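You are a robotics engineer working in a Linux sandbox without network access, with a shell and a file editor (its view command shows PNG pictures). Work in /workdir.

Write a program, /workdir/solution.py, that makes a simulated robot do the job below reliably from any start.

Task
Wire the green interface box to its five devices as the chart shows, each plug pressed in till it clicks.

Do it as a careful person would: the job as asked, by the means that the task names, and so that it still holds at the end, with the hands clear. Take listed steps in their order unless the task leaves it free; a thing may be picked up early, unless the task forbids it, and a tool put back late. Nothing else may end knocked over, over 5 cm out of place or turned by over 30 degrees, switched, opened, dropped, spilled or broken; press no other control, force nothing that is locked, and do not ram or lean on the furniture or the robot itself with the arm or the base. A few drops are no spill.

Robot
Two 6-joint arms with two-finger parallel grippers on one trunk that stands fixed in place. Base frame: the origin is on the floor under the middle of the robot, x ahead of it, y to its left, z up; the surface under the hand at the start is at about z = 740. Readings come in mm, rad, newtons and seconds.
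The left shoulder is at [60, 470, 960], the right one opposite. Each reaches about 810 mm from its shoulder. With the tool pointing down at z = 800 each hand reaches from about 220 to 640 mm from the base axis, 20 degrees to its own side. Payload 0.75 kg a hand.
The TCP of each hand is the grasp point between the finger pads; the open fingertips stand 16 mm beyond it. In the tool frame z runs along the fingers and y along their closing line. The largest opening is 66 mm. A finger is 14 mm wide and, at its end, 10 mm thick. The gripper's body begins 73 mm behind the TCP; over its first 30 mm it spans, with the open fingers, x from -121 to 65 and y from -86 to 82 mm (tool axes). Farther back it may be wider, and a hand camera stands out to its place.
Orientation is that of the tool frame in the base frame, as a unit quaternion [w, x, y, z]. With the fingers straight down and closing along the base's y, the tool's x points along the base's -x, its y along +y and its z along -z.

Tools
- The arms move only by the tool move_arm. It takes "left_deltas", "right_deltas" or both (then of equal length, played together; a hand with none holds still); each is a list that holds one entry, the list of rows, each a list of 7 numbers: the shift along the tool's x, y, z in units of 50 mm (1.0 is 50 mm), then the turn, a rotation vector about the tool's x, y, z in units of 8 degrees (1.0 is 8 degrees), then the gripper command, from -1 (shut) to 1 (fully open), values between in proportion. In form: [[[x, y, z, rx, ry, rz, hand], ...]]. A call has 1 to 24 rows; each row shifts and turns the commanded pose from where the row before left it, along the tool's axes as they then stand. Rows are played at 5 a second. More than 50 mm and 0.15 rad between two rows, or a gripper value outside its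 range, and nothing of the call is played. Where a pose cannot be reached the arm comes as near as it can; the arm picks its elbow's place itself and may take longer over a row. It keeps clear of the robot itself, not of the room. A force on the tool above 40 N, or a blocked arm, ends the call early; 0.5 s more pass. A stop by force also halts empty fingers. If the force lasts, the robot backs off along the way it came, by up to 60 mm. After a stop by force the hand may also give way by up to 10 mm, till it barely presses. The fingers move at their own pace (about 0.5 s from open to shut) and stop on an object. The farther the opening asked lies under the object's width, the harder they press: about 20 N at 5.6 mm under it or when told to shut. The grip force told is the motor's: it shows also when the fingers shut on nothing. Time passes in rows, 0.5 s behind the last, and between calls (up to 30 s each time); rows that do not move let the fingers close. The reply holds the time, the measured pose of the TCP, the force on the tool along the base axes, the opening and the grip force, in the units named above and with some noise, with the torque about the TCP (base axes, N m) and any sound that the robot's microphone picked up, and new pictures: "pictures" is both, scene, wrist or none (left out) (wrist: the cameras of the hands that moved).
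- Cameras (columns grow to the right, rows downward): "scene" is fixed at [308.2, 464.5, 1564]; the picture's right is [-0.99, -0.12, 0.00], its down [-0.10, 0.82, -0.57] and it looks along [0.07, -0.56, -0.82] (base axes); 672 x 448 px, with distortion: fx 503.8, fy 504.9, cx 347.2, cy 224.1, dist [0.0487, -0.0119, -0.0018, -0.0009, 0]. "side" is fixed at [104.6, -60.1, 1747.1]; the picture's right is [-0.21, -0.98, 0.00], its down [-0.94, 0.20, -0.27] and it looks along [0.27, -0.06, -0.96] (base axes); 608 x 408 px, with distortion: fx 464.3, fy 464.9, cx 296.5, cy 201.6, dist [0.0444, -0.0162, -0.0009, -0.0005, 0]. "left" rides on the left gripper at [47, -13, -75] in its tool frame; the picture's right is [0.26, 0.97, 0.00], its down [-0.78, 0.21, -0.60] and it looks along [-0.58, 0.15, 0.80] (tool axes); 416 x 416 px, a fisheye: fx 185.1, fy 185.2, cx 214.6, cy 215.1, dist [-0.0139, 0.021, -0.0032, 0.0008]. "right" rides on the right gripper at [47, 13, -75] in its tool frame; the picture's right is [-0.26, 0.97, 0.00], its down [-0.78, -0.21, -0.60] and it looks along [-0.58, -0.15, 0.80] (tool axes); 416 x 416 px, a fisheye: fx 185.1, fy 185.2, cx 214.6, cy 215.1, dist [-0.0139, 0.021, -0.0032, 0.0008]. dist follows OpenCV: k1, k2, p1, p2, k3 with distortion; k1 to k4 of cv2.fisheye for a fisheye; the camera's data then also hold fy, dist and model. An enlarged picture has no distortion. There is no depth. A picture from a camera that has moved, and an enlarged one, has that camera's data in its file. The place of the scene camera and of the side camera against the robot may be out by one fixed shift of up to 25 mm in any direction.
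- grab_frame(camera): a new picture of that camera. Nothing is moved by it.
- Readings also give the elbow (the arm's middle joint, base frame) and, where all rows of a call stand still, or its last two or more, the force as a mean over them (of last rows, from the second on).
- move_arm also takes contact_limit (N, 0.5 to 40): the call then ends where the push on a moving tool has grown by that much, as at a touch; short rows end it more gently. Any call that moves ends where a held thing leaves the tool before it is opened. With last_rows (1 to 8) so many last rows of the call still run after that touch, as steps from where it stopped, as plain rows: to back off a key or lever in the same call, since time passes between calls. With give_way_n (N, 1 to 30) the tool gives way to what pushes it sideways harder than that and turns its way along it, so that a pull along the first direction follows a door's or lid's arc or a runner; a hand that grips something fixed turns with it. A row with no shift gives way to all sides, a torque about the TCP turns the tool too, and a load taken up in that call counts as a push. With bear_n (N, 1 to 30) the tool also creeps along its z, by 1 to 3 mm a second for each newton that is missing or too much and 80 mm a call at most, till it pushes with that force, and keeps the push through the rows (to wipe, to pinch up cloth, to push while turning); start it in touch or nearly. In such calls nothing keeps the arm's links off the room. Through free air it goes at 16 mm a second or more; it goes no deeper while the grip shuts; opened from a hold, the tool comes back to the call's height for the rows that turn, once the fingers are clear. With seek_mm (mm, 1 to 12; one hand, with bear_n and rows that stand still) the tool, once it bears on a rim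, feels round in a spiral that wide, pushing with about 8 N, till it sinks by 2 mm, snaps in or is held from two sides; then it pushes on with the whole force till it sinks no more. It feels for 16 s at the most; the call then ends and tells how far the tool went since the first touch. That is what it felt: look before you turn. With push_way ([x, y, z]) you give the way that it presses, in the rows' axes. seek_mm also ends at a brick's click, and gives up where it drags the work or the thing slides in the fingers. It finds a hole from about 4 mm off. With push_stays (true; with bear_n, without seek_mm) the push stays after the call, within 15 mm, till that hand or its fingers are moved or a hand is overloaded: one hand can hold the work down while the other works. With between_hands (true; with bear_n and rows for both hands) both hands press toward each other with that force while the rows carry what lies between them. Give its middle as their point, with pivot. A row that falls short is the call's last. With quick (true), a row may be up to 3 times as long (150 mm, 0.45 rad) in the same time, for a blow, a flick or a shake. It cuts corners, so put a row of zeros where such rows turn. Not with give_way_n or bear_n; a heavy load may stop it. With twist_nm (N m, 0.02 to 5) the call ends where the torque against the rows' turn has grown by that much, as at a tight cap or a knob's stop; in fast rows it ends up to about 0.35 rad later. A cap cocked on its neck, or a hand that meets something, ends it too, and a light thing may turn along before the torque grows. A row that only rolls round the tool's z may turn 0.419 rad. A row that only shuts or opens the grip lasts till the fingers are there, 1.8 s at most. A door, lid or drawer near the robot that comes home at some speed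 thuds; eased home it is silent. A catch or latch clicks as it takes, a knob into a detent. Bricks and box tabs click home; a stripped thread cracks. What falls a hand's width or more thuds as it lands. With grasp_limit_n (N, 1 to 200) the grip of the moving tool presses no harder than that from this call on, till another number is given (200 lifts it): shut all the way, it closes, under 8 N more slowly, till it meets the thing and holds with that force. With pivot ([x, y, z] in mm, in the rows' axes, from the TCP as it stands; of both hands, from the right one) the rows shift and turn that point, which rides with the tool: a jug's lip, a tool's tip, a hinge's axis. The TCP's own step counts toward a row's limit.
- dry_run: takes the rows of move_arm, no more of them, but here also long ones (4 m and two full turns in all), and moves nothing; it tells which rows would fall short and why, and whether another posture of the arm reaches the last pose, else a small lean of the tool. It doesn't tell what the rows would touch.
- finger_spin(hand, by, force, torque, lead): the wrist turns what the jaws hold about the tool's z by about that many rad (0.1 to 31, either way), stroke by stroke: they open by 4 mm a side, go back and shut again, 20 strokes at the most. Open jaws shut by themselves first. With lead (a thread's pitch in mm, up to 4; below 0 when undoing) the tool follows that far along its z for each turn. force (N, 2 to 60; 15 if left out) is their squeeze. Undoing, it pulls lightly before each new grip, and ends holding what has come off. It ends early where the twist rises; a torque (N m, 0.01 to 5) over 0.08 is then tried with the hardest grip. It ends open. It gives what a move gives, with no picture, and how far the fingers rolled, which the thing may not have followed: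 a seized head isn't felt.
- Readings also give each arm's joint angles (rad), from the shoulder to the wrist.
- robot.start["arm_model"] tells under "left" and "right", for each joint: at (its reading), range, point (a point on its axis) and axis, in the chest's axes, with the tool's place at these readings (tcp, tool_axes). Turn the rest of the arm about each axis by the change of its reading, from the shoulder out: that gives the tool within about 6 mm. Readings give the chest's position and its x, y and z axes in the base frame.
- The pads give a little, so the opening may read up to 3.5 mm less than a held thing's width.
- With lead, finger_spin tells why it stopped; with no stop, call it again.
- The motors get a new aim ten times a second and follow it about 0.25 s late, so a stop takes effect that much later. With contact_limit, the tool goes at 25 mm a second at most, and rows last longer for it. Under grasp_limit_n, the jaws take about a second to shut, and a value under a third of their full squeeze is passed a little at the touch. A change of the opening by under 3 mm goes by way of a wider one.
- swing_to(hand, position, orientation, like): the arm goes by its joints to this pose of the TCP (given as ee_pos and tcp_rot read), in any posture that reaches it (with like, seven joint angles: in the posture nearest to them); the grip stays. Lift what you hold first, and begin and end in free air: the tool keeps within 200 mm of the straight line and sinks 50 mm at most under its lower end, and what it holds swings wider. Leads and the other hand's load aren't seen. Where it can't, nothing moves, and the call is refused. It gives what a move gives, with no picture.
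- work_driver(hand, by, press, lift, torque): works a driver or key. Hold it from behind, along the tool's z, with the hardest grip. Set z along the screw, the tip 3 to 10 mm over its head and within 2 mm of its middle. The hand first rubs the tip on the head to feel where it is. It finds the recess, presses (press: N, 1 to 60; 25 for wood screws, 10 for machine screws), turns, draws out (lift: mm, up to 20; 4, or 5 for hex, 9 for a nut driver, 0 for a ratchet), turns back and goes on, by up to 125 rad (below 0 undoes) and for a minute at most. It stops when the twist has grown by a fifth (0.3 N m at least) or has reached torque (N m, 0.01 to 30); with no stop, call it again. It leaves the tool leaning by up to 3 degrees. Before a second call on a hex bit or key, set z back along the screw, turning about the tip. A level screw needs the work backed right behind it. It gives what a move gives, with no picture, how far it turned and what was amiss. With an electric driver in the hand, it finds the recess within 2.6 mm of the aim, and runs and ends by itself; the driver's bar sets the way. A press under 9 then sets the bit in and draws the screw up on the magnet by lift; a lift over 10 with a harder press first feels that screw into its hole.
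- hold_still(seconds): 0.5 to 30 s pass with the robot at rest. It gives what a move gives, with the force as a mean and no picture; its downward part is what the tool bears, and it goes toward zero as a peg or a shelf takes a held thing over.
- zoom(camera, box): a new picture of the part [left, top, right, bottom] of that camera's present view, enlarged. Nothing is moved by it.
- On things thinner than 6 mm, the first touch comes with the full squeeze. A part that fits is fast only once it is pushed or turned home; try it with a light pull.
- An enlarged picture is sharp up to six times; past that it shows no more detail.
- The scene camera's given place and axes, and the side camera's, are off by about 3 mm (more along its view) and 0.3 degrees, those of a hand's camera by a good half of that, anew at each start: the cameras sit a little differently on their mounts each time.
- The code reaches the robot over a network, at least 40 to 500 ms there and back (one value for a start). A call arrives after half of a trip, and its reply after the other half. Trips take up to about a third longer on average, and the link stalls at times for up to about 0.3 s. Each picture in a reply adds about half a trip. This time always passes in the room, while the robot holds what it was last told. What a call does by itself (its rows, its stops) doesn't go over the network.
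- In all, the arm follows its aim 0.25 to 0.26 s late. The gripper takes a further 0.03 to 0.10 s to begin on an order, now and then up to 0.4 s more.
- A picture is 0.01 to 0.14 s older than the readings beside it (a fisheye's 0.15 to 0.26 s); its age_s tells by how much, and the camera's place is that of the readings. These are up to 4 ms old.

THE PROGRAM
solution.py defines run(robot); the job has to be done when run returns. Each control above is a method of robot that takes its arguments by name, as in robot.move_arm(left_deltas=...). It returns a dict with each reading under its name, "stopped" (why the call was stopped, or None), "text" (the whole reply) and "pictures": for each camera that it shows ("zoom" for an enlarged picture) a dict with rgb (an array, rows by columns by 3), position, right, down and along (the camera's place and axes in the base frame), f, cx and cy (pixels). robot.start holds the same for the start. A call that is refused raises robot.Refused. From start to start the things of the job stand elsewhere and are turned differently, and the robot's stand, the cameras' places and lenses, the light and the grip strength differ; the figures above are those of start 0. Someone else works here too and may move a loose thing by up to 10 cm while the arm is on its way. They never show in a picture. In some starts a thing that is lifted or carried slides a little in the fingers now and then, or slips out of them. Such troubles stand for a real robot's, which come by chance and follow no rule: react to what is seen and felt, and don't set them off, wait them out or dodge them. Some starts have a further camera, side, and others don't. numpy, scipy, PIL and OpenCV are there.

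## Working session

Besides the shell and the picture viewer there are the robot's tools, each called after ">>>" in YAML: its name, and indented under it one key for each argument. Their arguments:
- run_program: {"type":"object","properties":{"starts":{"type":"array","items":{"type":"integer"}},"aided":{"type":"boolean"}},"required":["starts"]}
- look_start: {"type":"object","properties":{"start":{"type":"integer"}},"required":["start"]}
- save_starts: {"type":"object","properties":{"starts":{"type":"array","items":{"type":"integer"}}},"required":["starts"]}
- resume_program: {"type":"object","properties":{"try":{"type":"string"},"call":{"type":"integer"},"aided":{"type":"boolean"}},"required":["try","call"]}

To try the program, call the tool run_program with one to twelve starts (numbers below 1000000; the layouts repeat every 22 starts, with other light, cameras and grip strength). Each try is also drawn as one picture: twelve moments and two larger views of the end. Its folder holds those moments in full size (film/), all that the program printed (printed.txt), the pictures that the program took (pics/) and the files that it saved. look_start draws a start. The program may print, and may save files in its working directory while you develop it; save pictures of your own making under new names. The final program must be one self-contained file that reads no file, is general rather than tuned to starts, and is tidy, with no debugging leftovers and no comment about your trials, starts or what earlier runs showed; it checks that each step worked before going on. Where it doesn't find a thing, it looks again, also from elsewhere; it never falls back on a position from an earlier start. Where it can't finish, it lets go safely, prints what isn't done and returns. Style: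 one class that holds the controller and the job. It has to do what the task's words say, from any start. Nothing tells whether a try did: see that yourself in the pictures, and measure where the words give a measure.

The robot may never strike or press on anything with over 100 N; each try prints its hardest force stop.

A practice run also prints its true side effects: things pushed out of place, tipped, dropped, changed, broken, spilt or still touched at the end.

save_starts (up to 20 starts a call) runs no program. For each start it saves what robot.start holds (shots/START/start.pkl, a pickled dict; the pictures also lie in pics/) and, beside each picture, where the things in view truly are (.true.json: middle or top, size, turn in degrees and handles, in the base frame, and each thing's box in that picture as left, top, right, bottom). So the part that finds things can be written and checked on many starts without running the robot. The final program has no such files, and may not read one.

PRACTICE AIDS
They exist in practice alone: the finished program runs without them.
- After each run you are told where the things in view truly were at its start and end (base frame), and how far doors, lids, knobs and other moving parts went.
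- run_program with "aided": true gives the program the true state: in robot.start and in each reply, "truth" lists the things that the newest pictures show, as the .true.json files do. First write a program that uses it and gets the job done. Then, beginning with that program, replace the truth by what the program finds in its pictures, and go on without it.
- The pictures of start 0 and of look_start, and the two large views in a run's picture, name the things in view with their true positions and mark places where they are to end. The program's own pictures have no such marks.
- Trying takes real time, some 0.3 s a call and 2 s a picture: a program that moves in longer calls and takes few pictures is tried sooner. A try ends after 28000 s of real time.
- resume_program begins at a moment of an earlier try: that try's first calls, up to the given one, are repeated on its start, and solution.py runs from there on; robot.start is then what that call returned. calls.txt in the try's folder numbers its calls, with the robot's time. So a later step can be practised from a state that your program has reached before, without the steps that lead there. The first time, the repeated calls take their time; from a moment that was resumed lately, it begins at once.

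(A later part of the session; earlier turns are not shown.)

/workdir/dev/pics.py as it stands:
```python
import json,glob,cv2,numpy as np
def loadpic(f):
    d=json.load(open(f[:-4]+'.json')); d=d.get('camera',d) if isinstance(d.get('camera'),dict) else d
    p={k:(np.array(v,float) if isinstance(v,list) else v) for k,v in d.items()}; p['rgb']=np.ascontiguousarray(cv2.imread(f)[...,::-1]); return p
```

```bash
cd /workdir; sed -n 381,741p src/c_job.py; cat src/z_dev.py
```

```text
                        + 2 * sum(name == tried and abs(yaw - other) < 10 * DEG for tried, other in self.tried))
                out.append((cost, yaw, stages[-1]))
        return sorted(out, key=cost_of)

    @staticmethod
    def carry_cost(hand, start, end):
        """A long turn twists the lead."""
        path = [forward(hand, q)[:3, :3] for q in np.linspace(start, end, 5)]
        return 0.8 * sum(norm(rotation_vector(a.T @ b)) for a, b in zip(path, path[1:])) + 0.1 * abs(end - start).sum()

    def plan(self, hands, tip, direction, name):
        """The best way to take a plug straight to a socket: (cost, hand, grasp). No way costs 15."""
        options = [(15, None, None)]
        for hand in hands:
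            approaches = self.approaches(hand, name, USUAL_HOLD)[:4]
            for grasp in self.grasps(hand, tip, direction, TILTS_TO_PLUG)[:3] if approaches else ():
                options += [(grasp[0] + approach[0] + self.carry_cost(hand, grasp[-1], approach[-1]), hand, grasp)
                            for approach in approaches]
        return min(options, key=cost_of)

    def plan_both(self, colour):
        """A plug for each hand, the harder one first, if that can be done: [(hand, plug, grasp, socket name)]."""
        plugs = sorted(self.loose[colour], key=lambda plug: -plug[1][1])
        names = sorted(self.free_ends(colour), key=lambda name: -self.sockets[name][1])
        if len(plugs) < 2 or plugs[0][1][1] - plugs[1][1][1] < 440:
            return []
        tasks = [(hand, plug, self.plan([hand], *plug[1:], name)[2], name) for hand, plug, name in zip(SIDE, plugs, names)]
        return sorted(tasks, key=lambda task: -task[2][0]) if all(task[2] for task in tasks) else []

    def choose_end(self, colour):
        """Which of a lead's plugs goes into which socket next, so that the other one is drawn along, not pushed."""
        options, ends, plugs = [], self.free_ends(colour), self.loose[colour]
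        for plug, name in product(plugs, ends):
            total = self.plan(SIDE, *plug[1:], name)[0] + norm(plug[1] - self.sockets[name]) / 150
            for other, last in zip([p for p in plugs if p is not plug], [n for n in ends if n != name]):
                away = flat(other[1] - self.sockets[name])
                drawn, pushed = max(norm(away) - 440, 0), max(440 - norm(away), 0)
                tip, direction = other[1] + (pushed - drawn) * unit(away), unit(unit(away) + 0.3 * other[2])
                total += (0.5 * self.plan(SIDE, tip, direction, last)[0] + norm(other[1] - self.sockets[last]) / 150
                          + drawn / 100 + pushed / 20)
            options.append((total, plug, name))
        return min(options, key=cost_of)[1:]

    def plan_one(self, colour):
        """One plug for one hand. With no socket named, it is only to be laid at a better place."""
        plug, name = self.choose_end(colour)
        _, hand, grasp = self.plan(SIDE, *plug[1:], name)
        if hand:
            return [(hand, plug, grasp, name)]
        ways = [(grasp[0] + self.resting_place(colour, hand, grasp[-1], USUAL_HOLD)[0], hand, grasp)
                for hand in SIDE for grasp in self.grasps(hand, *plug[1:], TILTS_TO_MOVE)[:1]]
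        if not ways:
            raise RuntimeError(f'no hand can take the {colour} plug')
        _, hand, grasp = min(ways, key=cost_of)
        return [(hand, plug, grasp, None)]

    def laying_pose(self, tip, direction, held):
        axes = self.grasp_pose(tip, direction, np.clip(np.arctan2(held[1][2], held[1][0]), -0.3, 0.55))[:3, :3]
        return pose(axes, tip - axes @ held[0])

    def resting_place(self, colour, hand, start, held):
        """Where a hand can lay a plug so that it can be taken to a socket: (cost, posture above, pose)."""
        here = forward(hand, start)[:3, 3]
        ends = [self.sockets[name] for name in self.leads[colour] if name in self.plugged]
        ends += [self.read_pose(other)[:3, 3] for other in self.holds if other != hand]
        ends += sorted((tip for _, tip, _ in self.loose[colour]), key=lambda tip: -norm(tip - here))
        anchor = ends[0] if ends else np.array([self.row_x(), 0, 0])
        span = 350 if len(self.free_ends(colour)) == 1 else 470
        others = [tip - GRIP_AT * direction for other, plugs in self.loose.items() if other != colour
                  for _, tip, direction in plugs]
        spots = []
        for x, y in product(np.arange(max(self.front, 260), self.row_x() - 120, 30), range(-420, 421, 40)):
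            spot = np.array([x, y, BENCH + BODY_RADIUS])
            crowding = sum(ramp(norm(spot - other), 90, 40) for other in others)
            spots.append((abs(norm(flat(spot - anchor)) - span) / 25 + 3 * crowding + norm(spot - here) / 200, spot))
        options = [(99, None, None)]
        for cost, spot in sorted(spots, key=cost_of)[:20]:
            direction = unit(flat(spot - anchor))
            tip = spot + GRIP_AT * direction
            tool = self.laying_pose(tip, direction, held)
            stages, room, bend = self.reach(hand, (tool, shifted(tool, -70 * tool[:3, 2]), shifted(tool, 40 * UP)))
            if room > 0.03 and bend > 0.12 and self.clearance(tool) > 4:
                onward = min(self.plan(SIDE, tip, direction, name)[0] for name in self.free_ends(colour))
                options.append((cost + self.carry_cost(hand, start, stages[-1]) + onward, stages[-1], tool))
        return min(options, key=cost_of)

    # ------------------------------------------------------------ taking a plug and laying it down

    def measure_lying(self, colour, tip, direction, spread):
        tip, direction, quality = fit_plug(self.zoom(tip - 24 * direction, 40), colour, tip, direction, spread)
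        if quality < 0.25:
            raise RuntimeError(f'the {colour} plug is not seen clearly')
        return tip, direction

    def pick(self, hand, colour, plug, grasp):
        (_, tip, direction), (_, style, above) = plug, grasp
        self.use(hand)
        self.misses.append((tip, hand, style))
        self.swing(hand, above)
        near = find_plugs(self.take('grab_frame'), [colour], tip - GRIP_AT * direction, (80, 80), 1.2)[colour]
        near = [other for other in near if other[0] > 0.25 and norm(other[1] - tip) < 40 and other[2] @ direction > 0.9]
        if not near:
            raise RuntimeError(f'the {colour} plug is no longer where it was seen')
        tip, direction = self.measure_lying(colour, *near[0][1:], (2.5, 10, 5, 4))
        self.misses.pop()
        grasps = self.grasps(hand, tip, direction, TILTS_TO_PLUG if style[0] > 20 * DEG else TILTS_TO_MOVE)
        self.misses.append((tip, hand, grasps[0][1] if grasps else style))
        if not grasps:
            raise RuntimeError(f'the {hand} hand cannot take the {colour} plug')
        if grasps[0][1] != style:
            _, style, above = grasps[0]
            self.swing(hand, above)
        self.opening[hand] = 24 + 0.6 * abs(style[2]) / DEG
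        for back in (55, 20):
            goal = self.grasp_pose(tip, direction, *style)
            self.steer(shifted(goal, -back * goal[:3, 2]))
            tip, direction = self.measure_lying(colour, tip, direction, (2, 4, 3, 2))
        goal = self.grasp_pose(tip, direction, *style)
        for back, most in ((11, 5), (5, 5), (-1.5, 7.5)):
            self.steer(shifted(goal, -back * goal[:3, 2]), pace=3, touching=True)
            if (goal - self.tool())[:3, 3] @ goal[:3, 2] - back > most:
                raise RuntimeError(f'something bars the way to the {colour} plug')
        tool, turned = self.tool(), about_z(style[2]) @ direction
        self.fingers(0)
        self.holds[hand] = (place(inv(tool), tip + GRIP_AT * (turned - direction)) * [1, 0, 1],
                            unit(tool[:3, :3].T @ turned * [1, 0, 1]))
        self.shift(40 * UP, pace=10)
        self.inspect(colour)
        self.misses.pop()

    def inspect(self, colour):
        middle = place(self.tool(), self.held[0] - 20 * self.held[1])
        self.measure_held(self.zoom(middle, 34), colour, (2.5, 3, 5, 2))

    def measure_held(self, picture, colour, spread, visible=None):
        """Measure the plug in the fingers, searching wider if it has slid."""
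        if not self.gripping():
            raise RuntimeError(f'the {colour} plug is not in the fingers')
        tool, fits = forward(self.hand, picture['joints']), []
        for trial in (spread, (5, 4, 10, 2.5)):
            fits.append(fit_plug(picture, colour, place(tool, self.held[0]), tool[:3, :3] @ self.held[1], trial, visible))
            if fits[-1][2] > 0.45:
                break
        tip, axis, quality = max(fits, key=lambda fit: fit[2])
        if quality < 0.25:
            raise RuntimeError(f'the {colour} plug is not seen in the fingers')
        self.holds[self.hand] = place(inv(tool), tip), tool[:3, :3].T @ axis

    def lay_down(self, colour, in_place):
        """Lay the held plug on the bench: straight down if it has only just been lifted, else at a good place."""
        tool = self.tool()
        tip, direction = place(tool, self.held[0]), tool[:3, :3] @ self.held[1]
        if in_place and tip[2] < BENCH + 70 and direction[2] > -0.5:
            tool = shifted(tool, (BENCH + BODY_RADIUS - (tip - GRIP_AT * direction)[2]) * UP)
        else:
            _, above, tool = self.resting_place(colour, self.hand, self.joints(self.hand), self.held)
            if above is None:
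                raise RuntimeError(f'there is no place to lay the {colour} plug')
            self.carry({self.hand: above})
        self.steer(shifted(tool, 12 * UP))
        self.steer(shifted(tool, -1.5 * UP), pace=3, touching=True)
        self.loose[colour].append((0, place(tool, self.held[0]), tool[:3, :3] @ self.held[1]))
        self.let_go()

    def let_go(self):
        self.holds.pop(self.hand, None)
        self.fingers(max(self.opening[self.hand], 27))
        back = -self.tool()[:3, 2]
        self.shift(30 * back, pace=8)
        self.shift(80 * back + 30 * UP, pace=20)
        self.park(self.hand)

    # ------------------------------------------------------------ plugging it in

    def check_hold(self, hand):
        tip, axis = self.holds[hand]
        if not (14 * DEG < np.arctan2(axis[2], axis[0]) < 50 * DEG and 23 < (tip - [0, 0, 10.5]) @ axis < 45):
            raise RuntimeError(f'the plug sits badly in the {hand} hand')

    def bring(self, targets):
        """Carry each hand's plug to just in front of its socket. Gives the hands' headings."""
        yaws, ends = {}, {}
        for hand, name in targets.items():
            self.check_hold(hand)
            ways = [(cost + self.carry_cost(hand, self.joints(hand), end), yaw, end)
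                    for cost, yaw, end in self.approaches(hand, name, self.holds[hand])]
            if not ways:
                raise RuntimeError(f'{name} cannot be reached with the plug held so')
            _, yaws[hand], ends[hand] = min(ways, key=cost_of)
            self.tried.append((name, yaws[hand]))
        self.carry(ends)
        return yaws

    def locate(self, name):
        """The socket's place and axis as the working hand sees them."""
        row = {other: self.sockets[other] for other in (PORTS if name in PORTS else [name])}
        for spot in [*find_socket_again(self.take('grab_frame'), name, row, self.plugged), self.sockets[name]]:
            point, normal, quality = fit_ring(self.zoom(spot, 28), spot, UP, (3.5, 6, 1.5, 1.5))
            if quality > 0.33:
                return point, normal
        raise RuntimeError(f'{name} is not seen clearly')

    def gauge(self, colour, point, normal, slack=1.0):
        """Measure plug and socket in one picture. Gives the socket's place and axis."""
        top, bottom = place(self.tool(), self.held[0] - 45 * self.held[1]), point - 10 * normal
        picture = self.zoom((top + bottom) / 2, 0.5 * norm(top - bottom) + 2)
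        self.measure_held(picture, colour, (1.5, 1.5, 2.5, 1), lambda points: (points - point) @ normal > 0.5)
        tool = forward(self.hand, picture['joints'])
        tip, axis = place(tool, self.held[0]), tool[:3, :3] @ self.held[1]
        found, turned, quality = fit_ring(picture, point, normal, (slack, 1.5 * slack, 1.0, 1.0),
                                          lambda points: ~behind_plug(points, picture['position'], tip, axis))
        return (found, unit(turned + normal)) if quality > 0.25 else (point, normal)

    def tip_offset(self, point, normal, back=0.0):
        """The held plug, `back` from its tip, against the socket: (offset from its axis, height)."""
        offset = place(self.tool(), self.held[0] - back * self.held[1]) - point
        bias = np.sum(self.bias[self.hand], 0) / (len(self.bias[self.hand]) + 0.3)
        return across(offset, normal) - bias, offset @ normal

    def insert(self, hand, colour, name, yaw):
        self.use(hand)
        point, normal = self.locate(name)
        self.steer(self.over_socket(point, normal, yaw, self.held, 27))
        point, normal = self.gauge(colour, point, normal, 2.5)
        for ahead in (0, 1.2, -1.2, 0, 2.2, -2.2):
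            self.check_hold(hand)
            self.steer(self.over_socket(point, normal, yaw, self.held, 12), pace=8)
            point, normal = self.lower(colour, *self.gauge(colour, point, normal, 1.5), ahead * heading(yaw))
            if self.press(colour, point, normal, ahead * heading(yaw)):
                self.plugged[name] = colour
                self.let_go()
                return
            self.shift((16 - self.tip_offset(point, normal)[1]) * normal, pace=6)
            point, normal = self.gauge(colour, point, normal, 1.5)
        raise RuntimeError(f'the {colour} plug does not go into {name}')

    def lower(self, colour, point, normal, trial):
        """Bring the nose down to the mouth of the hole, centring it step by step."""
        for step in range(6):
            offset, height = self.tip_offset(point, normal)
            miss = norm(offset - trial)
            if height < 1.8 or (height < 6 and miss < 0.7 + 0.15 * step):
                break
            self.shift(trial - offset - max(0.6 * (height - 3), 0.7) * normal, pace=3)
            point, normal = self.gauge(colour, point, normal)
        offset, height = self.tip_offset(point, normal)
        self.shift(trial - offset - (height + 2) * normal, pace=2, touching=True)
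        return point, normal

    def press(self, colour, point, normal, trial):
        """Press along the socket's axis, a few newtons at a time. Tells whether the plug clicked home."""
        hand = self.hand
        travel = jacobian(hand, self.joints(hand))
        compliance = travel @ (travel / STIFFNESS).T
        self.sounds -= CLICKS
        for step in range(14):
            offset, _ = self.tip_offset(point, normal, min(11 * step, GRIP_AT))
            force = -2.2 * normal - 0.7 * np.linalg.solve(compliance, offset - trial)
            self.play({hand: [self.command(hand) + travel.T @ force / STIFFNESS]})
            if self.sounds & CLICKS:
                break
            if step in (2, 4):
                point, normal = self.gauge(colour, point, normal)
                offset, height = self.tip_offset(point, normal)
                if height < -1.2:
                    trial = offset
                elif step == 4 or height > 0.2:
                    break
        point, normal = self.gauge(colour, point, normal)
        offset = place(self.tool(), self.held[0]) - point
        seated = bool(self.sounds & CLICKS) and offset @ normal < -7 and norm(across(offset, normal)) < 4
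        if seated:
            self.bias[hand].append(0.8 * across(offset, normal))
        self.relax()
        return seated

    # ------------------------------------------------------------ the job

    def connect(self, colour):
        """Take a lead's free plugs, both at once where that can be done, and put them into their sockets."""
        self.search(colour)
        tasks = self.plan_both(colour) or self.plan_one(colour)
        for hand, plug, grasp, name in tasks:
            self.pick(hand, colour, plug, grasp)
            self.loose[colour] = [other for other in self.loose[colour] if other is not plug]
            if name is None:
                self.setbacks[colour] += 1
                self.lay_down(colour, in_place=False)
                return
        targets = {hand: name for hand, _, _, name in tasks}
        for hand, yaw in self.bring(targets).items():
            try:
                self.insert(hand, colour, targets[hand], yaw)
            except RuntimeError:
                self.setbacks[colour] += 1
                self.withdraw()

    def withdraw(self):
        """Get the working hand away from a socket."""
        self.relax()
        if self.hand in self.holds and self.gripping():
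            self.shift(max(BENCH + 140 - self.tool()[2, 3], 0) * UP, pace=10)
        else:
            self.let_go()

    def free_hand(self, hand, colour):
        """Lay down what a hand still holds, and park it."""
        for attempt in range(3):
            self.hand = hand
            with suppress(RuntimeError):
                self.relax()
                if hand in self.holds and self.gripping() and attempt < 2:
                    self.lay_down(colour, in_place=True)
                else:
                    self.let_go()
                return

    def next_lead(self):
        """A lead that is half plugged, else the one nearest the sockets; one that gives trouble waits."""
        def rank(colour):
            places = [tip[0] for _, tip, _ in self.loose[colour]]
            return -(self.setbacks[colour] // 2), -len(self.free_ends(colour)), np.mean(places or 0)

        return max((colour for colour in self.leads if self.free_ends(colour) and self.setbacks[colour] < 10),
                   key=rank, default=None)

    def check_plugs(self):
        for names in (['gas valve', 'wire sensor', 'flow switch'], PORTS, ['crash sensor', 'warning lamp']):
            middle = np.mean([self.sockets[name] for name in names], 0)
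            self.stand_over(middle[0] - 190, middle[1], 330)
            for name in names:
                point = self.sockets[name]
                picture = self.zoom(point + 15 * UP, 45)
                if name in self.plugged:
                    tip, axis, _ = fit_plug(picture, self.plugged[name], point - 10 * UP, -UP, (5, 8, 1.5, 1.5),
                                            lambda points: points[:, 2] > point[2] + 0.5)
                    fit_ring(picture, tip - 8 * axis, -axis, (2, 2, 1, 1),
                             lambda points: ~behind_plug(points, picture['position'], tip, axis))

    def prepare(self):
        self.survey()
        self.read_chart()
        self.setbacks = dict.fromkeys(self.leads, 0)

    def wire(self):
        while colour := self.next_lead():
            try:
                self.connect(colour)
            except RuntimeError:
                self.setbacks[colour] += 1
            for hand in sorted(set(SIDE) - self.parked, key=lambda hand: hand in self.holds):
                self.free_hand(hand, colour)
        self.check_plugs()
        for hand in SIDE:
            self.park(hand)


def run(robot):
    job = Wiring(robot)
    job.prepare()
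    job.wire()


# ================= development wrapper =================
import pickle as _pk, time as _time, traceback as _tb, os as _os
np.set_printoptions(precision=1, suppress=True, linewidth=200)
_LOG = []; _N = [0, 0]; _OUT = open('dev.txt', 'w')
def say(*a): print(_N[0], *a, file=_OUT, flush=True)
def _wrap(name, show):
    f = globals()[name]
    def g(picture, *a, **k):
        r = f(picture, *a, **k); n = picture.get('n')
        args = [x for x in a if not callable(x)]
        _LOG.append((name, n, args, r, camera_pose(picture))); say('   ', name, f'#{n}', show(args, r)); return r
    globals()[name] = g
_wrap('fit_plug', lambda a, r: f'q{r[2]:.2f} at {r[0]} d{r[0]-a[1]} turn {angle_between(r[1],a[2])/DEG:.1f} pitch {np.arcsin(r[1][2])/DEG:.0f}')
_wrap('fit_ring', lambda a, r: f'q{r[2]:.2f} at {r[0]} d{r[0]-a[0]} n{r[1][:2]/DEG}')
_wrap('find_socket_again', lambda a, r: ' '.join(str((p-a[1][a[0]])[:2]) for p in r))
_wrap('find_plugs', lambda a, r: ' '.join(f'{c[:3]}{p[0]*100:.0f}({p[1][0]:.0f},{p[1][1]:.0f},{np.arctan2(p[2][1],p[2][0])/DEG:.0f})' for c in r for p in r[c]))
_wrap('find_sockets', lambda a, r: ' '.join(f'{k[0]+k[-1]}{v[0]*100:.0f}({v[1][0]:.0f},{v[1][1]:.0f})' for k, v in r.items()))
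class Dev(Wiring):
    def call(self, control, **k):
        _N[0] += 1; r = super().call(control, **k)
        for p in r.get('pictures', {}).values(): p['n'] = _N[1]; _N[1] += 1
        hs = [k['hand']] if 'hand' in k else [h for h in SIDE if h + '_deltas' in k]
        extra = [l for l in r['text'].split('\n') if not (l.split(':')[0] in r and l.startswith(('left', 'right', 'chest', 'clock'))) and not l.startswith('stops so far')]
        for h in hs:
            say(control[:4], h[0], 'p', forward(h, self.joints(h))[:3, 3], 'F', np.round(r[h + '_contact_force']).astype(int).tolist(), 'w', r[h + '_gripper_width'], *extra)
            _LOG.append(('move', _N[0], h, {a: b for a, b in r.items() if a.startswith(h) or a == 'clock'}, self.aim[h].copy()))
        if 'pop' in r['text']: say('NOTE pop')
        if 'thud' in r['text']: say('NOTE thud')
        return r
    def steer(self, goal, pace=15.0, touching=False):
        hand = self.hand; q = self.joints(hand); t = posture_near(hand, goal, q); way = self.way[hand].copy()
        super().steer(goal, pace, touching); q1 = self.joints(hand); tip = self.held[0] if hand in self.holds else np.zeros(3)
        miss = place(self.tool(), tip) - place(goal, tip)
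        _LOG.append(('steer', _N[0], hand, q, t, q1, self.command(hand), touching, way, miss)); say('      miss', miss)
    def gauge(self, colour, *a):
        r = super().gauge(colour, *a); ac, hh = self.tip_offset(*r); ax = self.tool()[:3, :3] @ self.held[1]
        say('      GAUGE across', ac[:2], f'h {hh:.1f} tilt', (np.cross(ax, -r[1]) / DEG)[:2], 'held', self.held[0], f'{np.arctan2(self.held[1][2], self.held[1][0])/DEG:.1f}'); return r
    def calibrate(self, p):
        r = super().calibrate(p); say('ZERO', self.zero['left'] / DEG, self.zero['right'] / DEG); return r
    def save(self):
        _pk.dump({k: v for k, v in self.__dict__.items() if k != 'robot'}, open(f'state_{_N[0]}.pkl', 'wb')); _pk.dump(_LOG, open('log.pkl', 'wb'))
    def connect(self, colour):
        self.save(); say('CONNECT', colour, f"t={self.state['clock']:.0f}")
        try: return super().connect(colour)
        except RuntimeError as e: say('SETBACK', e); raise
    def check_plugs(self, *a):
        self.save(); say('CONNECT check'); return super().check_plugs(*a)
    def pick(self, hand, colour, plug, grasp):
        say('PICK', hand, colour, plug[1][:2], f'{np.arctan2(plug[2][1], plug[2][0])/DEG:.0f}', 'cost %.1f' % grasp[0], grasp[2]); super().pick(hand, colour, plug, grasp)
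        say('PICKED', self.held[0], f'{np.arctan2(self.held[1][2], self.held[1][0])/DEG:.1f}', 'w', self.state[hand + '_gripper_width'])
    def measure_lying(self, colour, tip, direction, spread):
        if spread[0] == 2 and self.misses[-1] is not getattr(self, 'said', None):
            self.said = self.misses[-1]; say('STYLE', 't%.0fl%.0fs%.0f' % tuple(np.array(self.misses[-1][2]) / DEG))
        return super().measure_lying(colour, tip, direction, spread)
    def press(self, *a):
        r = super().press(*a); say('PRESSED', r); return r
    def lay_down(self, *a, **k):
        say('LAY', self.hand, *a, k)
        try: super().lay_down(*a, **k)
        except RuntimeError as e: say('NOTE', e); raise
    def insert(self, hand, colour, name, yaw):
        say('INSERT', hand, f'{yaw/DEG:.0f}', name)
        try: super().insert(hand, colour, name, yaw)
        except RuntimeError as e: say('SETBACK', e); raise
        say('SEATED', name, 'bias', self.bias[self.hand][-1:])
def run(robot):
    t0 = _time.time()
    if RESUME:
        w = Dev(robot); w.__dict__.update(_pk.load(open(f'/workdir/runs/{RESUME[0]}/state_{RESUME[1]}.pkl', 'rb'))); _N[0] = RESUME[1]
    else: w = Dev(robot)
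    try:
        if not RESUME: w.prepare()
        w.wire()
    except Exception as e:
        say('CRASH', _tb.format_exc()); print('FAILED', repr(e)[:150])
    finally:
        _pk.dump(_LOG, open('log.pkl', 'wb')); print(len(w.plugged), 'plugged; setbacks', sum(w.setbacks.values()), f'real {_time.time()-t0:.0f}s')
```

```bash
cd /workdir/dev; ls; cat ed.py; cat sol.py; cat show.sh; cat s.py; cat v.py
```

```text
__pycache__
base.py
det.py
dry.py
ed.py
fit.py
fit2.py
last.py
lay.py
lay2.py
mont.py
pics.py
reach.py
s.py
show.sh
slide.py
sol.py
t1.py
t10.py
t11.py
t12.py
t13.py
t14.py
t15.py
t16.py
t17.py
t18.py
t19.py
t2.py
t20.py
t21.py
t3.py
t4.py
t5.py
t6.py
t7.py
t8.py
t9.py
tri.py
v.py
def edit(f,*pairs):
    f='/workdir/src/'+f; s=open(f).read()
    for a,b in zip(pairs[::2],pairs[1::2]):
        if isinstance(a,tuple):
            i=s.index(a[0]); j=s.index(a[1],i+1); s=s[:i]+b+s[j:]
        else:
            assert s.count(a)==1,(s.count(a),a); s=s.replace(a,b)
    open(f,'w').write(s)
exec(''.join(open('/workdir/src/'+f).read() for f in ('a_geometry.py','b_vision.py','c_job.py')))
import pickle,json,glob,time
np.set_printoptions(precision=1,suppress=True,linewidth=200)
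RIG={'gas valve':(544,343),'wire sensor':(544,256),'flow switch':(544,170),**{f'port {i+1}':(554,58-44*i) for i in range(5)},'crash sensor':(546,-252),'warning lamp':(532,-360)}
def offline(s,dx=0,dy=0):
    class R: start=pickle.load(open(f'/workdir/shots/{s}/start.pkl','rb'))
    w=Wiring(R); w.sockets={k:np.array([v[0]+dx,v[1]+dy,BENCH+SOCKET_HEIGHT[k]]) for k,v in RIG.items()}; return w
from pics import loadpic
from mont import mont
class Run:
    def __init__(s,pre):
        s.dir=sorted(glob.glob(f'/workdir/runs/{pre}')+glob.glob(f'/workdir/runs/{pre}_*'))[0]; s.files=[f for f in sorted(glob.glob(s.dir+'/pics/*.png'),key=lambda f:int(f.split('/')[-1].split('_')[0])) if '/000_' not in f]
        s.log=pickle.load(open(s.dir+'/log.pkl','rb'))
    def state(s,n):
        w=offline(0); w.__dict__.update(pickle.load(open(f'{s.dir}/state_{n}.pkl','rb'))); return w
    def pic(s,n):
        p=loadpic(s.files[n]); C=[l[4] for l in s.log if l[0][:2]=='fi' and l[1]==n and len(l)>4]
        return taken_from(p,C[-1]) if C else p
    def show(s,n,marks=True,scale=1):
        p=s.pic(n); im=cv2.resize(p['rgb'][...,::-1],None,fx=scale,fy=scale,interpolation=cv2.INTER_CUBIC)
        for l in s.log:
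            if marks and l[1]==n and l[0] in('fit_plug','fit_ring'):
                P=(plug_outline(*l[3][:2],p['position'],l[2][0]) if l[0]=='fit_plug' else ring_outline(*l[3][:2],p['position']))[0]
                for u in project(p,P): cv2.circle(im,tuple(int(v) for v in ((u+.5)*scale-.5)*16),14,(255,0,255) if l[0]=='fit_ring' else (0,255,255),-1,cv2.LINE_AA,4)
        return im
#!/bin/bash
# show.sh run a b [width] [exclude]
awk -v a=$2 -v b=$3 '$1>=a && $1<=b' /workdir/runs/${1/_/_start}/dev.txt | grep -v -E "${5:-xxxx}" | sed 's/  */ /g; s/the readings are from.*//' | cut -c1-${4:-130}
import sys,glob,re
for d in sorted(sum((glob.glob(f'/workdir/runs/{a}*') for a in sys.argv[1:]),[])):
    print('==',d.split('/')[-1]); line=''; g=None; pre=None
    for l in open(d+'/dev.txt'):
        t=re.sub(r' +',' ',l.strip()).split(' ',2)
        if len(t)<2: continue
        k=t[1]; rest=t[2] if len(t)>2 else ''
        if k=='CONNECT':
            if line: print(line)
            line=f'{t[0]} {rest.split()[0]}'
        elif k=='PICK':
            m=re.match(r'(\w+) \w+ \[(.*?)\] (\S+) cost',rest); line+=f' {m[1][0]}({",".join(str(round(float(v))) for v in m[2].split())},{m[3]})'
        elif k=='STYLE': line+=rest.replace('t27','').replace('l0','').replace('s0','')
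        elif k=='PICKED':
            m=re.match(r'\[(.*?)\] (\S+) w (\S+)',rest); v=[round(float(x)) for x in m[1].split()]; line+=f' h{v[0]},{v[2]},{round(float(m[2]))}'+(f' w{m[3]}' if not 13.0<float(m[3])<14.4 else '')
        elif k=='INSERT': n=rest.split(' ',2)[2]; line+=' >'+(n[0]+n[-1] if n[0]=='p' else n.split()[0])
        elif k=='PRESSED': line+='+' if rest=='True' else 'x'
        elif k=='SETBACK': line+=' !'+rest.replace('the ','').replace('plug ','')[:60]
        elif k=='LAY': line+=' LAY'
        elif k in('CRASH','NOTE'): line+=' '+k+' '+(rest[:80] if k=='NOTE' else '')
    print(line)
# v.py cols size marks run n1 n2 ... [run n ...]
from sol import *; import sys
ims=[];lab=[]
for a in sys.argv[4:]:
    if '_' in a: r=Run(a.replace('_','_start')); continue
    im=r.show(int(a),int(sys.argv[3]),1); k=int(sys.argv[2])/im.shape[1]; ims.append(r.show(int(a),int(sys.argv[3]),k)); lab.append(a)
mont(ims,int(sys.argv[1]),'/workdir/out/a.png',1,lab)
```

```bash
cd /workdir/dev; python3 s.py 019 | cut -c1-260
```

```text
== 019_start22
21 blue l(444,140,90)t21l-8 h31,21,22 r(442,-424,-90) h28,23,27 >wire+ >p3+
121 red l(421,229,90) h29,24,28 r(375,-335,-98) h28,26,28 >p1x+ >crash+
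234 yellow l(368,145,90) h30,26,28 r(364,-422,-90) h27,22,28 >gas+ >p2+
330 green l(344,242,90) h29,22,28 r(340,-323,-90) h28,22,27 >flow+ >p5+
422 black r(286,-435,-90) h30,22,27 >warning !warning lamp is not seen clearly LAY
460 black r(389,-384,-75) h28,22,28 >warning !warning lamp is not seen clearly LAY
497 black r(250,-292,135) h30,22,26 >warning !warning lamp is not seen clearly LAY NOTE the arm was stopped in row 5 (right hand): the force on the tool passed its limi LAY NOTE the arm was stopped in row 6 (right hand): the force on the tool passed its limi
538 black r(418,-43,112)s-17 h31,24,28 >p4+
611 black !no hand can take black plug
645 black r(216,-407,180) h29,22,27 >warning !warning lamp is not seen clearly LAY
684 black r(258,-414,172) h28,20,26 >warning !warning lamp is not seen clearly LAY NOTE the arm was stopped in row 1 (right hand): the force on the tool passed its limi
722 black r(243,-428,172) h28,22,27 >warning !warning lamp is not seen clearly LAY
762 black r(261,-425,180) h30,23,27 >warning !warning lamp is not seen clearly LAY
797 black r(265,-434,-158) h28,23,28 >warning !warning lamp is not seen clearly LAY
833 black r(258,-436,-165) h29,23,28 >warning !warning lamp is not seen clearly LAY
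869 check
== 019_start27
21 blue l(391,134,90)t21 h31,25,22 r(391,-438,-90) h31,32,28 >wire+ >p3+
122 yellow l(303,60,98)t21l-8s-17 !something bars way to yellow plug
143 yellow l(303,62,98)t21s-34 !something bars way to yellow plug
164 red r(370,-344,-98)t21 h32,28,22 l(314,219,105) h28,31,28 >crash+ >p1+
263 black r(268,-281,-158)s17 !something bars way to black plug
291 black r(268,-281,-158)t21s17 !something bars way to black plug
312 green l(210,64,90)l8s50 !something bars way to green plug
336 green l(210,64,90)l8s50 !something bars way to green plug
356 black r(268,-281,-158)l8s17 !something bars way to black plug
377 black r(268,-280,-158)t9 h32,20,11 LAY
404 yellow l(306,62,98)t21l-8s-17 !something bars way to yellow plug
425 yellow r(304,62,98) !arm was stopped in row 1 (right hand): force on tool passed 
446 green l(210,64,90)l8s50 !something bars way to green plug
465 green r(238,-512,-83)l-8s-34 !something bars way to green plug
486 black r(331,-369,-128)s17 h30,30,34 >warningxx+
573 black !no hand can take black plug
585 black !no hand can take black plug
592 yellow r(304,59,98)t21 h28,27,22 >p2xxxxx NOTE popx !yellow does not go into port 2 LAY
800 yellow r(271,-32,128) h28,32,29 >p2+
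847 yellow r(402,-531,-105)t0 !something bars way to yellow plug
864 green r(238,-510,-83)s-50 !arm was stopped in row 3 (right hand): force on tool passed 
885 green r(238,-512,-90)t21l-8s-34 !arm was stopped in row 4 (right hand): force on tool passed 
906 black !no hand can take black plug
913 black !no hand can take black plug
920 yellow r(398,-529,-112)t-9 !something bars way to yellow plug
938 yellow r(398,-529,-112)t9 !something bars way to yellow plug
955 green r(210,64,90)l8s50 !something bars way to green plug
975 green r(210,64,90)l8s50 !something bars way to green plug
995 black !no hand can take black plug
1002 black !no hand can take black plug
1009 yellow r(402,-531,-105)t0l8 !arm was stopped in row 1 (right hand): force on tool passed 
1028 yellow r(402,-529,-105)t18s-17 !something bars way to yellow plug
1045 green r(210,64,90)l8s50 !something bars way to green plug
1065 green !no hand can take green plug
1075 check
== 019_start29
21 blue l(469,183,82)t21 h31,23,22 r(426,-390,-98) h31,28,28 >wire+ >p3+
118 black r(333,-198,-98) h31,27,28 >warning+
171 black r(417,86,105)l-8 h32,33,29 >p4xxxxxx !black does not go into port 4 LAY
316 black r(342,-34,135) !something bars way to black plug
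333 red l(343,29,112)t21l-8s-50 h30,24,22 r(385,-412,-142)t21 h30,25,24 >p1+ >crash+
428 yellow l(348,352,90) h27,25,28 r(398,-221,-83) h32,28,28 NOTE thud >gas+ >p2+
525 green r(278,-283,-90)l-8 h31,30,29 l(288,289,90) h28,26,28 >p5+ >flow+
619 black r(472,74,90)l-8s-17 h27,29,31 >p4xx !arm was stopped in row 5 (right hand): force on tool passed  !arm was stopped in row 5 (right hand): force on tool passed  LAY NOTE the arm was stopped in row 4 (right hand): the force on the tool passed its limi 
715 black !no hand can take black plug
749 black !no hand can take black plug
776 black !no hand can take black plug
803 black !no hand can take black plug
830 black !no hand can take black plug
857 black !no hand can take black plug
884 check
== 019_start36
21 red r(436,-175,-90)t21 h29,25,22 l(456,399,90) h28,25,28 >crash+ >p1+
115 yellow l(379,315,90) h30,25,28 r(380,-260,-90) h29,29,28 >gas+ >p2x !arm was stopped in row 5 (right hand): force on tool passed  !arm was stopped in row 3 (right hand): force on tool passed  LAY NOTE there is no place to lay the yellow plug LAY NOTE there
210 blue l(374,154,135)t21s-17 h32,22,22 r(446,-331,-112)s17 h30,29,27 >wire+ >p3x !arm was stopped in row 5 (right hand): force on tool passed  !arm was stopped in row 4 (right hand): force on tool passed  LAY NOTE there is no place to lay the blue plug LAY N
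308 black l(317,368,105) h30,26,29 r(333,-202,-98) h27,29,30 >p4+ >warning+
400 green l(306,283,90) h30,26,28 r(323,-290,-83) !arm was stopped in row 1 (right hand): force on tool passed  LAY
442 green r(325,-286,-90)t21 h30,25,21 l(304,286,90) h28,25,28 >p5+ >flow+
538 yellow !no yellow is in sight
578 yellow !no yellow is in sight
618 blue !no blue is in sight
658 blue !no blue is in sight
698 yellow !no yellow is in sight
738 yellow !no yellow is in sight
778 blue !no blue is in sight
818 blue !no blue is in sight
858 yellow !no yellow is in sight
898 yellow !no yellow is in sight
938 blue !no blue is in sight
978 blue !no blue is in sight
1018 yellow !no yellow is in sight
1058 yellow !no yellow is in sight
1098 blue !no blue is in sight
1138 blue !no blue is in sight
1178 check
== 019_start40
21 blue l(486,297,90) h30,25,28 r(480,-278,-90) h28,24,27 >wire+ >p3+
113 red l(426,298,90) h31,18,21 r(445,-273,-90) h28,24,27 >p1+ >crash+
208 black l(449,374,82) h30,25,28 r(356,-194,-105) h29,24,28 >p4+ >warning+ !swing_to was refused: it found no way there; nothing moved
304 yellow l(409,171,90) h28,24,27 r(396,-409,-90) h29,22,25 >gas+ >p2+
397 green l(316,212,90) h29,25,28 r(316,-352,-90) h28,24,28 >flow+ >p5+
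489 check
== 019_start43
21 red l(463,321,82) h29,25,28 r(405,-241,-98) !something bars way to red plug LAY
63 red r(403,-235,-98)t21 !something bars way to red plug
84 yellow l(427,186,90) h30,30,28 >gas+
152 yellow l(411,-107,-120)l8 h26,27,33 >p2+
220 blue l(441,122,180) !left hand cannot take blue plug
233 blue l(440,123,180) !left hand cannot take blue plug
247 black l(412,292,82) h28,25,28 r(351,-269,-98) h29,27,29 >p4x+ >warningx+
385 green l(320,343,90) h28,24,28 r(296,-219,-90) h29,26,28 >flow+ >p5x+
510 red r(412,-230,-98)l8 h30,29,29 l(463,332,82) h28,26,29 >crash+ >p1+
607 blue l(420,137,180) !left hand cannot take blue plug
621 blue l(418,138,180)t9s-17 h34,16,11 LAY
648 blue l(292,311,142) h28,25,28 >wire+
717 blue l(458,-30,-128) !blue is no longer where it was seen
748 blue l(451,-29,-150)t-9l8s17 !blue is not seen clearly
780 blue l(450,-30,-150) !blue is not seen clearly
809 blue l(450,-30,-150) !left hand cannot take blue plug
838 blue l(450,-30,-150)t18l8s34 h24,44,53 LAY
881 blue r(342,-5,172)s-34 h32,28,28 >p3+
926 check
```

```bash
cd /workdir/dev; cat t5.py; python3 t5.py 019; cat t4.py; python3 t4.py 019 | head -70
```

```text
from t1 import *
import re,sys
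for d in sorted(sum((glob.glob(f'/workdir/runs/{a}*') for a in sys.argv[1:]),[])):
    s=int(d.split('start')[1])%22; P,_=plugs(s); L=open(d+'/dev.txt').read().split('\n'); out=[]
    for i,l in enumerate(L):
        if 'ZERO' in l: print(d[-11:],l[3:])
        if ' PICK ' in l and len(out)<4:
            h,c=l.split()[2:4]; a=np.array(re.search(r'\[(.*?)\]',l)[1].split(),float); t=min((p[1] for p in P[c]),key=lambda p:norm(p[:2]-a))
            f=[np.array(re.search(r'at \[(.*?)\]',m)[1].split(),float) for m in L[i:i+14] if 'fit_plug' in m][:3]
            if f: out.append(f'{h[0]} {np.round(a-t[:2]).astype(int)}>{np.round(f[-1]-t).astype(int)}')
        if 'INSERT' in l and len(out)<8:
            f=[np.array(re.search(r'at \[(.*?)\]',m)[1].split(),float) for m in L[i:i+12] if 'fit_ring' in m]; n=l.split(' ',4)[4]
            if f: out.append(f'{l.split()[2][0].upper()} {f[-1].round().astype(int)-[0,0,740+SOCKET_HEIGHT[n]]-[*RIG[n],0]}')
    print('   ',*out)
019_start22 ZERO [ 1.6  1.3 -0.9 -2.7 -0.5  4.5] [-0.7  0.6 -1.3  3.   2.5  2.9]
    l [-4 -7]>[-3 -5 -3] r [-5  2]>[-2  6  3] L [  -7 -111   -9] R [   3 -104    3] L [ -11 -106   -9] R [   2 -106    4] L [  -5 -113   -7] R [   1 -105    1]
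019_start27 ZERO [ 0.3 -0.1 -0.1 -0.9  1.7  1.6] [ 0.2 -0.2 -0.5  0.1  1.6  1.6]
    l [-1  0]>[-4 -2 -1] r [-2  0]>[ 1  7 -1] L [ -51 -102    3] R [-47 -95   5] R [-48 -99   3] L [ -51 -101    4] R [-43 -99   1] R [-49 -95   6]
019_start29 ZERO [-0.   1.3 -2.  -1.  -0.7  1.9] [-0.2  0.6 -1.1 -2.  -1.  -2.4]
    l [18 -4]>[ 9  0 -3] r [13 -7]>[13  0 -2] L [ 10 -10  -2] R [13 -6 -1] R [ 13 -11  -3] R [18 -6 -4] L [ 7 -7 -1] R [ 8 -8 -3]
019_start36 ZERO [-0.8  0.5 -0.8 -0.9 -0.5 -2.5] [-0.8 -0.2 -0.4  1.8 -2.4  1.2]
    r [12  3]>[13  2 -3] l [10  7]>[5 2 0] R [ 9 50 -1] L [ 8 52 -1] L [ 6 51 -1] R [11 53  0] L [ 6 50 -1] R [11 53  0]
019_start40 ZERO [-0.5  3.3 -5.5 -2.6  2.5 -3.7] [-2.8  2.  -3.9  2.8  2.3  1.8]
    l [30 -5]>[16  1 -4] r [26 -8]>[17 -1 -1] L [28 41  4] R [22 45  2] L [24 43  6] R [19 49  3] L [21 48  4] R [25 46  2]
019_start43 ZERO [-0.5  2.7 -4.1  1.2  0.7 -1.5] [-2.4  1.1 -1.8  2.2  0.7  0.4]
    l [24 -9]>[15 -7 -6] r [12  0]>[ 8  2 -5] r [11  5]>[ 8  2 -6] l [22 -9]>[16 -6 -8] L [16 -9 -2] L [10 -6 -7] L [ 9 -5 -7] R [ 15 -15  -2]
import re,glob,sys,numpy as np
rows=[]
for d in sorted(sum((glob.glob(f'/workdir/runs/{a}*') for a in sys.argv[1:]),[])):
    L=open(d+'/dev.txt').read().split('\n')
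    for i,l in enumerate(L):
        if ' STYLE ' in l:
            st=l.split()[-1]; ms=[];F=[];res='';z=None
            for m in L[i+1:i+22]:
                if 'fit_plug' in m and len(ms)<2: z=float(re.search(r'at \[(.*?)\]',m)[1].split()[2]); pitch=m.split()[-1]
                if ' miss ' in m: ms.append(float(re.search(r'\[(.*?)\]',m)[1].split()[2]))
                if ' move ' in m: F.append(int(re.search(r'F \[(.*?)\]',m)[1].split(',')[2]))
                if 'PICKED' in m:
                    v=re.search(r'\[(.*?)\] (\S+)',m); h=list(map(float,v[1].split())); res='z0=%.1f'%(h[2]-h[0]*np.tan(np.radians(float(v[2])))); break
                if 'SETBACK' in m: res='FAIL'; break
            rows.append((st,d[-2:],l.split()[0],ms[1:4],F[1:5],res))
from itertools import groupby
for r in sorted(rows):
    if r[0]!='t27l0s0' or r[3][-1]>3 or r[-1]=='FAIL': print(*r)
print([ (r[3][-1],r[-1][3:]) for r in rows if r[0]=='t27l0s0' and r[3][-1]<=3])
t-9l0s0 27 927 [-0.2, 1.5, 7.4] [3, 11, 28] FAIL
t-9l8s17 43 774 [] [] FAIL
t0l0s0 27 853 [-0.2, 1.4, 7.5] [4, 8, 26] FAIL
t0l8s0 27 1016 [1.0, 0.7, 6.5] [3, 4, 27, 6] FAIL
t18l0s-17 27 1034 [-0.3, 4.1, 9.8] [4, 13, 34] FAIL
t18l8s34 43 864 [1.0, 2.5, 8.3] [2, 5, 8, 6] z0=12.7
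t21l-8s-17 27 132 [4.7, 2.4, 8.3] [4, 7, 16] FAIL
t21l-8s-17 27 414 [1.3, 2.5, 8.6] [3, 8, 13] FAIL
t21l-8s-34 27 895 [-0.5, 3.6] [4, 26, 6] FAIL
t21l-8s-50 29 343 [1.8, 0.7, 5.0] [3, 4, 10, 10] z0=11.9
t21l-8s0 22 32 [1.9, 0.7, 0.2] [3, 3, 8, 6] z0=8.1
t21l0s-17 36 219 [0.9, 2.8, 1.0] [1, 3, 6, 6] z0=8.7
t21l0s-34 27 153 [4.2, 2.4, 7.7] [2, 6, 15] FAIL
t21l0s0 27 175 [-0.8, -0.1, 5.7] [4, 5, 18, 19] z0=14.6
t21l0s0 27 32 [1.9, 0.6, 4.7] [2, 3, 10, 11] z0=13.0
t21l0s0 27 601 [-0.6, 0.4, 6.4] [3, 4, 14, 10] z0=15.5
t21l0s0 29 33 [1.4, -1.4, 1.0] [3, 3, 6, 6] z0=10.2
t21l0s0 29 356 [-1.1, 0.2, 2.5] [2, 3, 11, 12] z0=11.5
t21l0s0 36 32 [-0.3, -1.0, 4.4] [3, 4, 11, 10] z0=13.1
t21l0s0 36 452 [-0.3, -0.8, 4.2] [2, 3, 15, 13] z0=13.9
t21l0s0 43 73 [1.1, 1.6, 6.9] [3, 5, 13] FAIL
t21l0s17 27 301 [0.6, 1.3, 7.2] [3, 8, 25] FAIL
t27l-8s-17 29 639 [0.4, 1.6, 7.5] [4, 5, 11, 9] z0=12.7
t27l-8s-34 27 476 [-0.1, 4.1] [4, 26] FAIL
t27l-8s0 29 180 [-0.8, 1.6, 7.2] [4, 5, 14, 10] z0=15.5
t27l-8s0 29 535 [-1.0, 0.4, 5.7] [3, 7, 18, 16] z0=13.2
t27l0s-17 22 561 [0.6, -0.4, 1.4] [4, 4, 6, 7] z0=7.8
t27l0s-34 43 888 [1.2, -1.3, 2.6] [4, 2, 7, 5] z0=10.7
t27l0s-50 27 874 [-1.8, 0.7] [3, 12, 4] FAIL
t27l0s0 22 144 [0.7, -1.3, 3.6] [4, 5, 13, 14] z0=11.7
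t27l0s0 27 188 [-1.4, -0.5, 5.0] [4, 4, 16, 15] z0=15.5
t27l0s0 27 434 [0.4, 1.1, 6.6] [4, 5, 17, 0] FAIL
t27l0s0 27 45 [-0.6, 0.6, 5.9] [2, 6, 21, 22] z0=16.0
t27l0s0 27 808 [-0.3, 0.8, 6.5] [4, 8, 19, 20] z0=16.4
t27l0s0 29 127 [0.2, 0.2, 5.9] [3, 3, 15, 15] z0=10.9
t27l0s0 29 322 [0.1, 2.4, 7.6] [6, 9, 16] FAIL
t27l0s0 29 451 [-0.9, -0.0, 3.8] [4, 3, 11, 12] z0=11.6
t27l0s0 29 46 [-0.0, -0.3, 3.1] [4, 2, 12, 14] z0=11.7
t27l0s0 36 137 [-1.3, 1.0, 4.6] [3, 3, 12, 12] z0=13.6
t27l0s0 36 330 [0.4, -0.6, 5.1] [3, 4, 10, 10] z0=13.1
t27l0s0 36 423 [-1.1, -1.3, 4.3] [2, 6, 18, 1] FAIL
t27l0s0 40 218 [-0.6, -1.4, 3.2] [3, 4, 13, 12] z0=8.8
t27l0s0 40 231 [1.5, -0.5, 4.9] [3, 2, 11, 11] z0=9.2
t27l0s0 40 46 [0.0, -1.9, 3.3] [2, 3, 10, 9] z0=9.7
t27l0s0 43 106 [-0.2, 0.2, 5.6] [4, 6, 14, 14] z0=14.5
t27l0s0 43 270 [0.5, -0.4, 4.1] [3, 4, 12, 14] z0=10.8
t27l0s0 43 408 [-0.4, -0.4, 3.1] [3, 2, 10, 12] z0=10.9
t27l0s0 43 45 [-1.7, 1.8, 6.4] [3, 6, 15] FAIL
t27l0s17 27 280 [0.1, 1.6, 7.2] [4, 12, 23] FAIL
t27l0s17 27 495 [-0.1, -0.5, 3.8] [2, 2, 14, 14] z0=10.0
t27l0s17 36 232 [-0.6, -0.8, 4.7] [3, 4, 10, 8] z0=13.4
t27l8s0 43 181 [-1.0, -1.0, 0.4] [4, 4, 3, 2] z0=10.1
t27l8s0 43 520 [1.3, -0.4, 5.2] [3, 8, 15, 16] z0=12.5
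t27l8s17 27 366 [1.4, 3.8, 9.2] [3, 12, 29] FAIL
t27l8s50 27 1055 [1.1, 5.1] [4, 11] FAIL
t27l8s50 27 325 [2.0, 4.3, 10.0] [4, 9, 22] FAIL
t27l8s50 27 345 [-0.1, 4.1, 9.8] [1, 10, 18] FAIL
t27l8s50 27 455 [0.1, 4.4] [3, 10] FAIL
t27l8s50 27 965 [0.1, 5.3] [5, 12] FAIL
t27l8s50 27 985 [-0.0, 5.0] [3, 12] FAIL
t9l0s-17 43 630 [-4.1, -2.4, 0.9] [3, 4, 9, 11] z0=9.4
t9l0s0 27 387 [-0.2, 0.1, 6.3] [3, 9, 26, 28] z0=14.3
t9l0s0 27 944 [0.6, 2.8, 8.6] [3, 11, 32] FAIL
[(0.7, '8.0'), (-0.4, '8.0'), (1.2, '9.7'), (0.6, '8.1'), (-0.8, '7.0'), (0.6, '7.7'), (0.8, '6.2'), (1.6, '7.4'), (0.7, '7.3'), (1.3, '7.4'), (0.5, '6.7'), (0.7, '7.7'), (0.7, '7.2'), (0.3, '8.0'), (1.2, '7.7'), (0.3, '10.8'), (0.9, '10.7'), (0.5, '9.7'), (0.4, '9.5'), (2.1, '9.7'), (0.8, '10.2'), (0.4, '10.1'), (2.7, '9.3'), (-0.9, '5.8'), (2.3, '9.5'), (3.0, '9.5'), (2.0, '8.0'), (2.4, '9.5'), (1.9, '9.6'), (1.2, '9.5'), (2.4, '9.8'), (2.1, '9.8'), (1.7, '10.2'), (2.2, '9.5')]
```

```bash
cd /workdir/dev; cat t1.py | head -30; cat pics.py; ls ../runs | tail -40 | tr '\n' ' '; ls ../runs/019_start22; ls ../runs/019_start22/pics | head -14; grep -c . ../runs/019_start22/calls.txt; head -c 1500 ../shots/0/pics/*scene*.true.json
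```

```text
from sol import *
# offline check of the plans on all layouts, from the true plug places
OFF={0:(0,-100),2:(0,-100),5:(-50,-100),9:(-50,-100),11:(0,-50),8:(0,50)}
def plugs(s):
    T={}
    for f in glob.glob(f'/workdir/shots/{s}/pics/*.true.json'):
        for t in json.load(open(f))['things']: T[(t['name'],tuple(t.get('centre',[0])))]=t
    out={}
    for (n,p),t in T.items():
        if n.endswith(' plug'):
            c=n.split()[0]; ld=[v for k,v in T.items() if k[0]==c+' lead'][0]
            e=min(ld['corners'],key=lambda e:norm(np.subtract(e,p))); d=unit(flat(np.subtract(p,e)))
            out.setdefault(c,[]).append((1,np.array(p)+26.5*d,d))
    return out,[t for (n,p),t in T.items() if 'gas' in n or 'flow' in n or 'crash' in n]
if __name__=='__main__':
  for s in range(22):
    w=offline(s,*OFF.get(s,(0,0))); w.loose,dev=plugs(s); w.front=260
    w.leads={'red': ('port 1', 'crash sensor'), 'yellow': ('port 2', 'gas valve'),'blue': ('port 3', 'wire sensor'), 'black': ('port 4', 'warning lamp'),'green': ('port 5', 'flow switch')}
    w.setbacks=dict.fromkeys(w.leads,0); line=f'{s} '; t0=time.time()
    while c:=w.next_lead():
        T=w.plan_both(c) or w.plan_one(c)
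        line+=f' {c[:3]}:'+'/'.join(h[0]+('t%.0fl%.0fs%.0f'%tuple(np.array(g[1])/DEG)).replace('t27','').replace('l0','').replace('s0','')+('' if len(T)==2 else '>'+str(n)) for h,p,g,n in T)
        for n in w.leads[c]: w.plugged[n]=c
    print(line,f'{time.time()-t0:.1f}s')
import json,glob,cv2,numpy as np
def loadpic(f):
    d=json.load(open(f[:-4]+'.json')); d=d.get('camera',d) if isinstance(d.get('camera'),dict) else d
    p={k:(np.array(v,float) if isinstance(v,list) else v) for k,v in d.items()}; p['rgb']=np.ascontiguousarray(cv2.imread(f)[...,::-1]); return p
002_start1 004_start0 005_start0 006_start0 007_start0 007_start1 008_start0 009_start0 010_start0 011_start0 011_start1 012_start0 013_start10 013_start11 013_start12 013_start13 013_start2 013_start3 013_start4 013_start5 013_start6 013_start7 013_start8 013_start9 014_start0 015_start6 016_start4 016_start6 017_start0 017_start4 017_start8 017_start9 018_start9 019_start22 019_start27 019_start29 019_start36 019_start40 019_start43 calls.txt
dev.txt
film
film.png
log.pkl
pics
printed.txt
solution.py
state_121.pkl
state_21.pkl
state_234.pkl
state_330.pkl
state_422.pkl
state_460.pkl
state_497.pkl
state_538.pkl
state_611.pkl
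state_645.pkl
state_684.pkl
state_722.pkl
state_762.pkl
state_797.pkl
state_833.pkl
state_869.pkl
000_left.json
000_left.png
000_right.json
000_right.png
000_scene.json
000_scene.png
000_side.json
000_side.png
003_left.json
003_left.png
005_left.json
005_left.png
008_left.json
008_left.png
884
{"time_s": 0.0, "things": [{"name": "yellow lead", "centre": [369.0, -136.0, 743.0], "corners": [[369.0, 99.0, 747.0], [369.0, -371.0, 747.0], [369.0, -371.0, 747.0], [369.0, 99.0, 747.0]], "top_z": 748.0, "box": [335, 121, 364, 310]}, {"name": "yellow plug", "centre": [369.0, 124.0, 747.0], "size": [15.0, 15.0, 53.0], "yaw": 180.0, "tilt": 90, "foot_top_z": [740.0, 755.0], "box": [329, 310, 341, 341]}, {"name": "yellow plug", "centre": [369.0, -396.0, 747.0], "size": [15.0, 15.0, 53.0], "yaw": 1.0, "tilt": 90, "foot_top_z": [740.0, 755.0], "box": [360, 104, 368, 122]}, {"name": "blue lead", "centre": [447.0, -140.0, 743.0], "corners": [[447.0, 95.0, 747.0], [447.0, -375.0, 747.0], [447.0, -375.0, 747.0], [447.0, 95.0, 747.0]], "top_z": 748.0, "box": [292, 117, 330, 304]}, {"name": "blue plug", "centre": [447.0, 120.0, 747.0], "size": [15.0, 15.0, 53.0], "yaw": 2.0, "tilt": 90, "foot_top_z": [740.0, 755.0], "box": [285, 304, 296, 334]}, {"name": "blue plug", "centre": [447.0, -400.0, 747.0], "size": [15.0, 15.0, 53.0], "yaw": 2.0, "tilt": 90, "foot_top_z": [740.0, 755.0], "box": [326, 110, 333, 118]}, {"name": "green lead", "centre": [346.0, -37.0, 743.0], "corners": [[345.0, 198.0, 747.0], [347.0, -272.0, 747.0], [347.0, -272.0, 747.0], [345.0, 198.0, 747.0]], "top_z": 748.0, "box": [342, 154, 370, 368]}, {"name": "green plug", "centre": [345.0, 223.0, 747.0], "size": [15.0, 15.0, 53.0], "yaw": 180.0, "tilt": 90, "foot_top_z": [740.0, 755.0], "box": [337, 368, 348, 403]}, {"
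```

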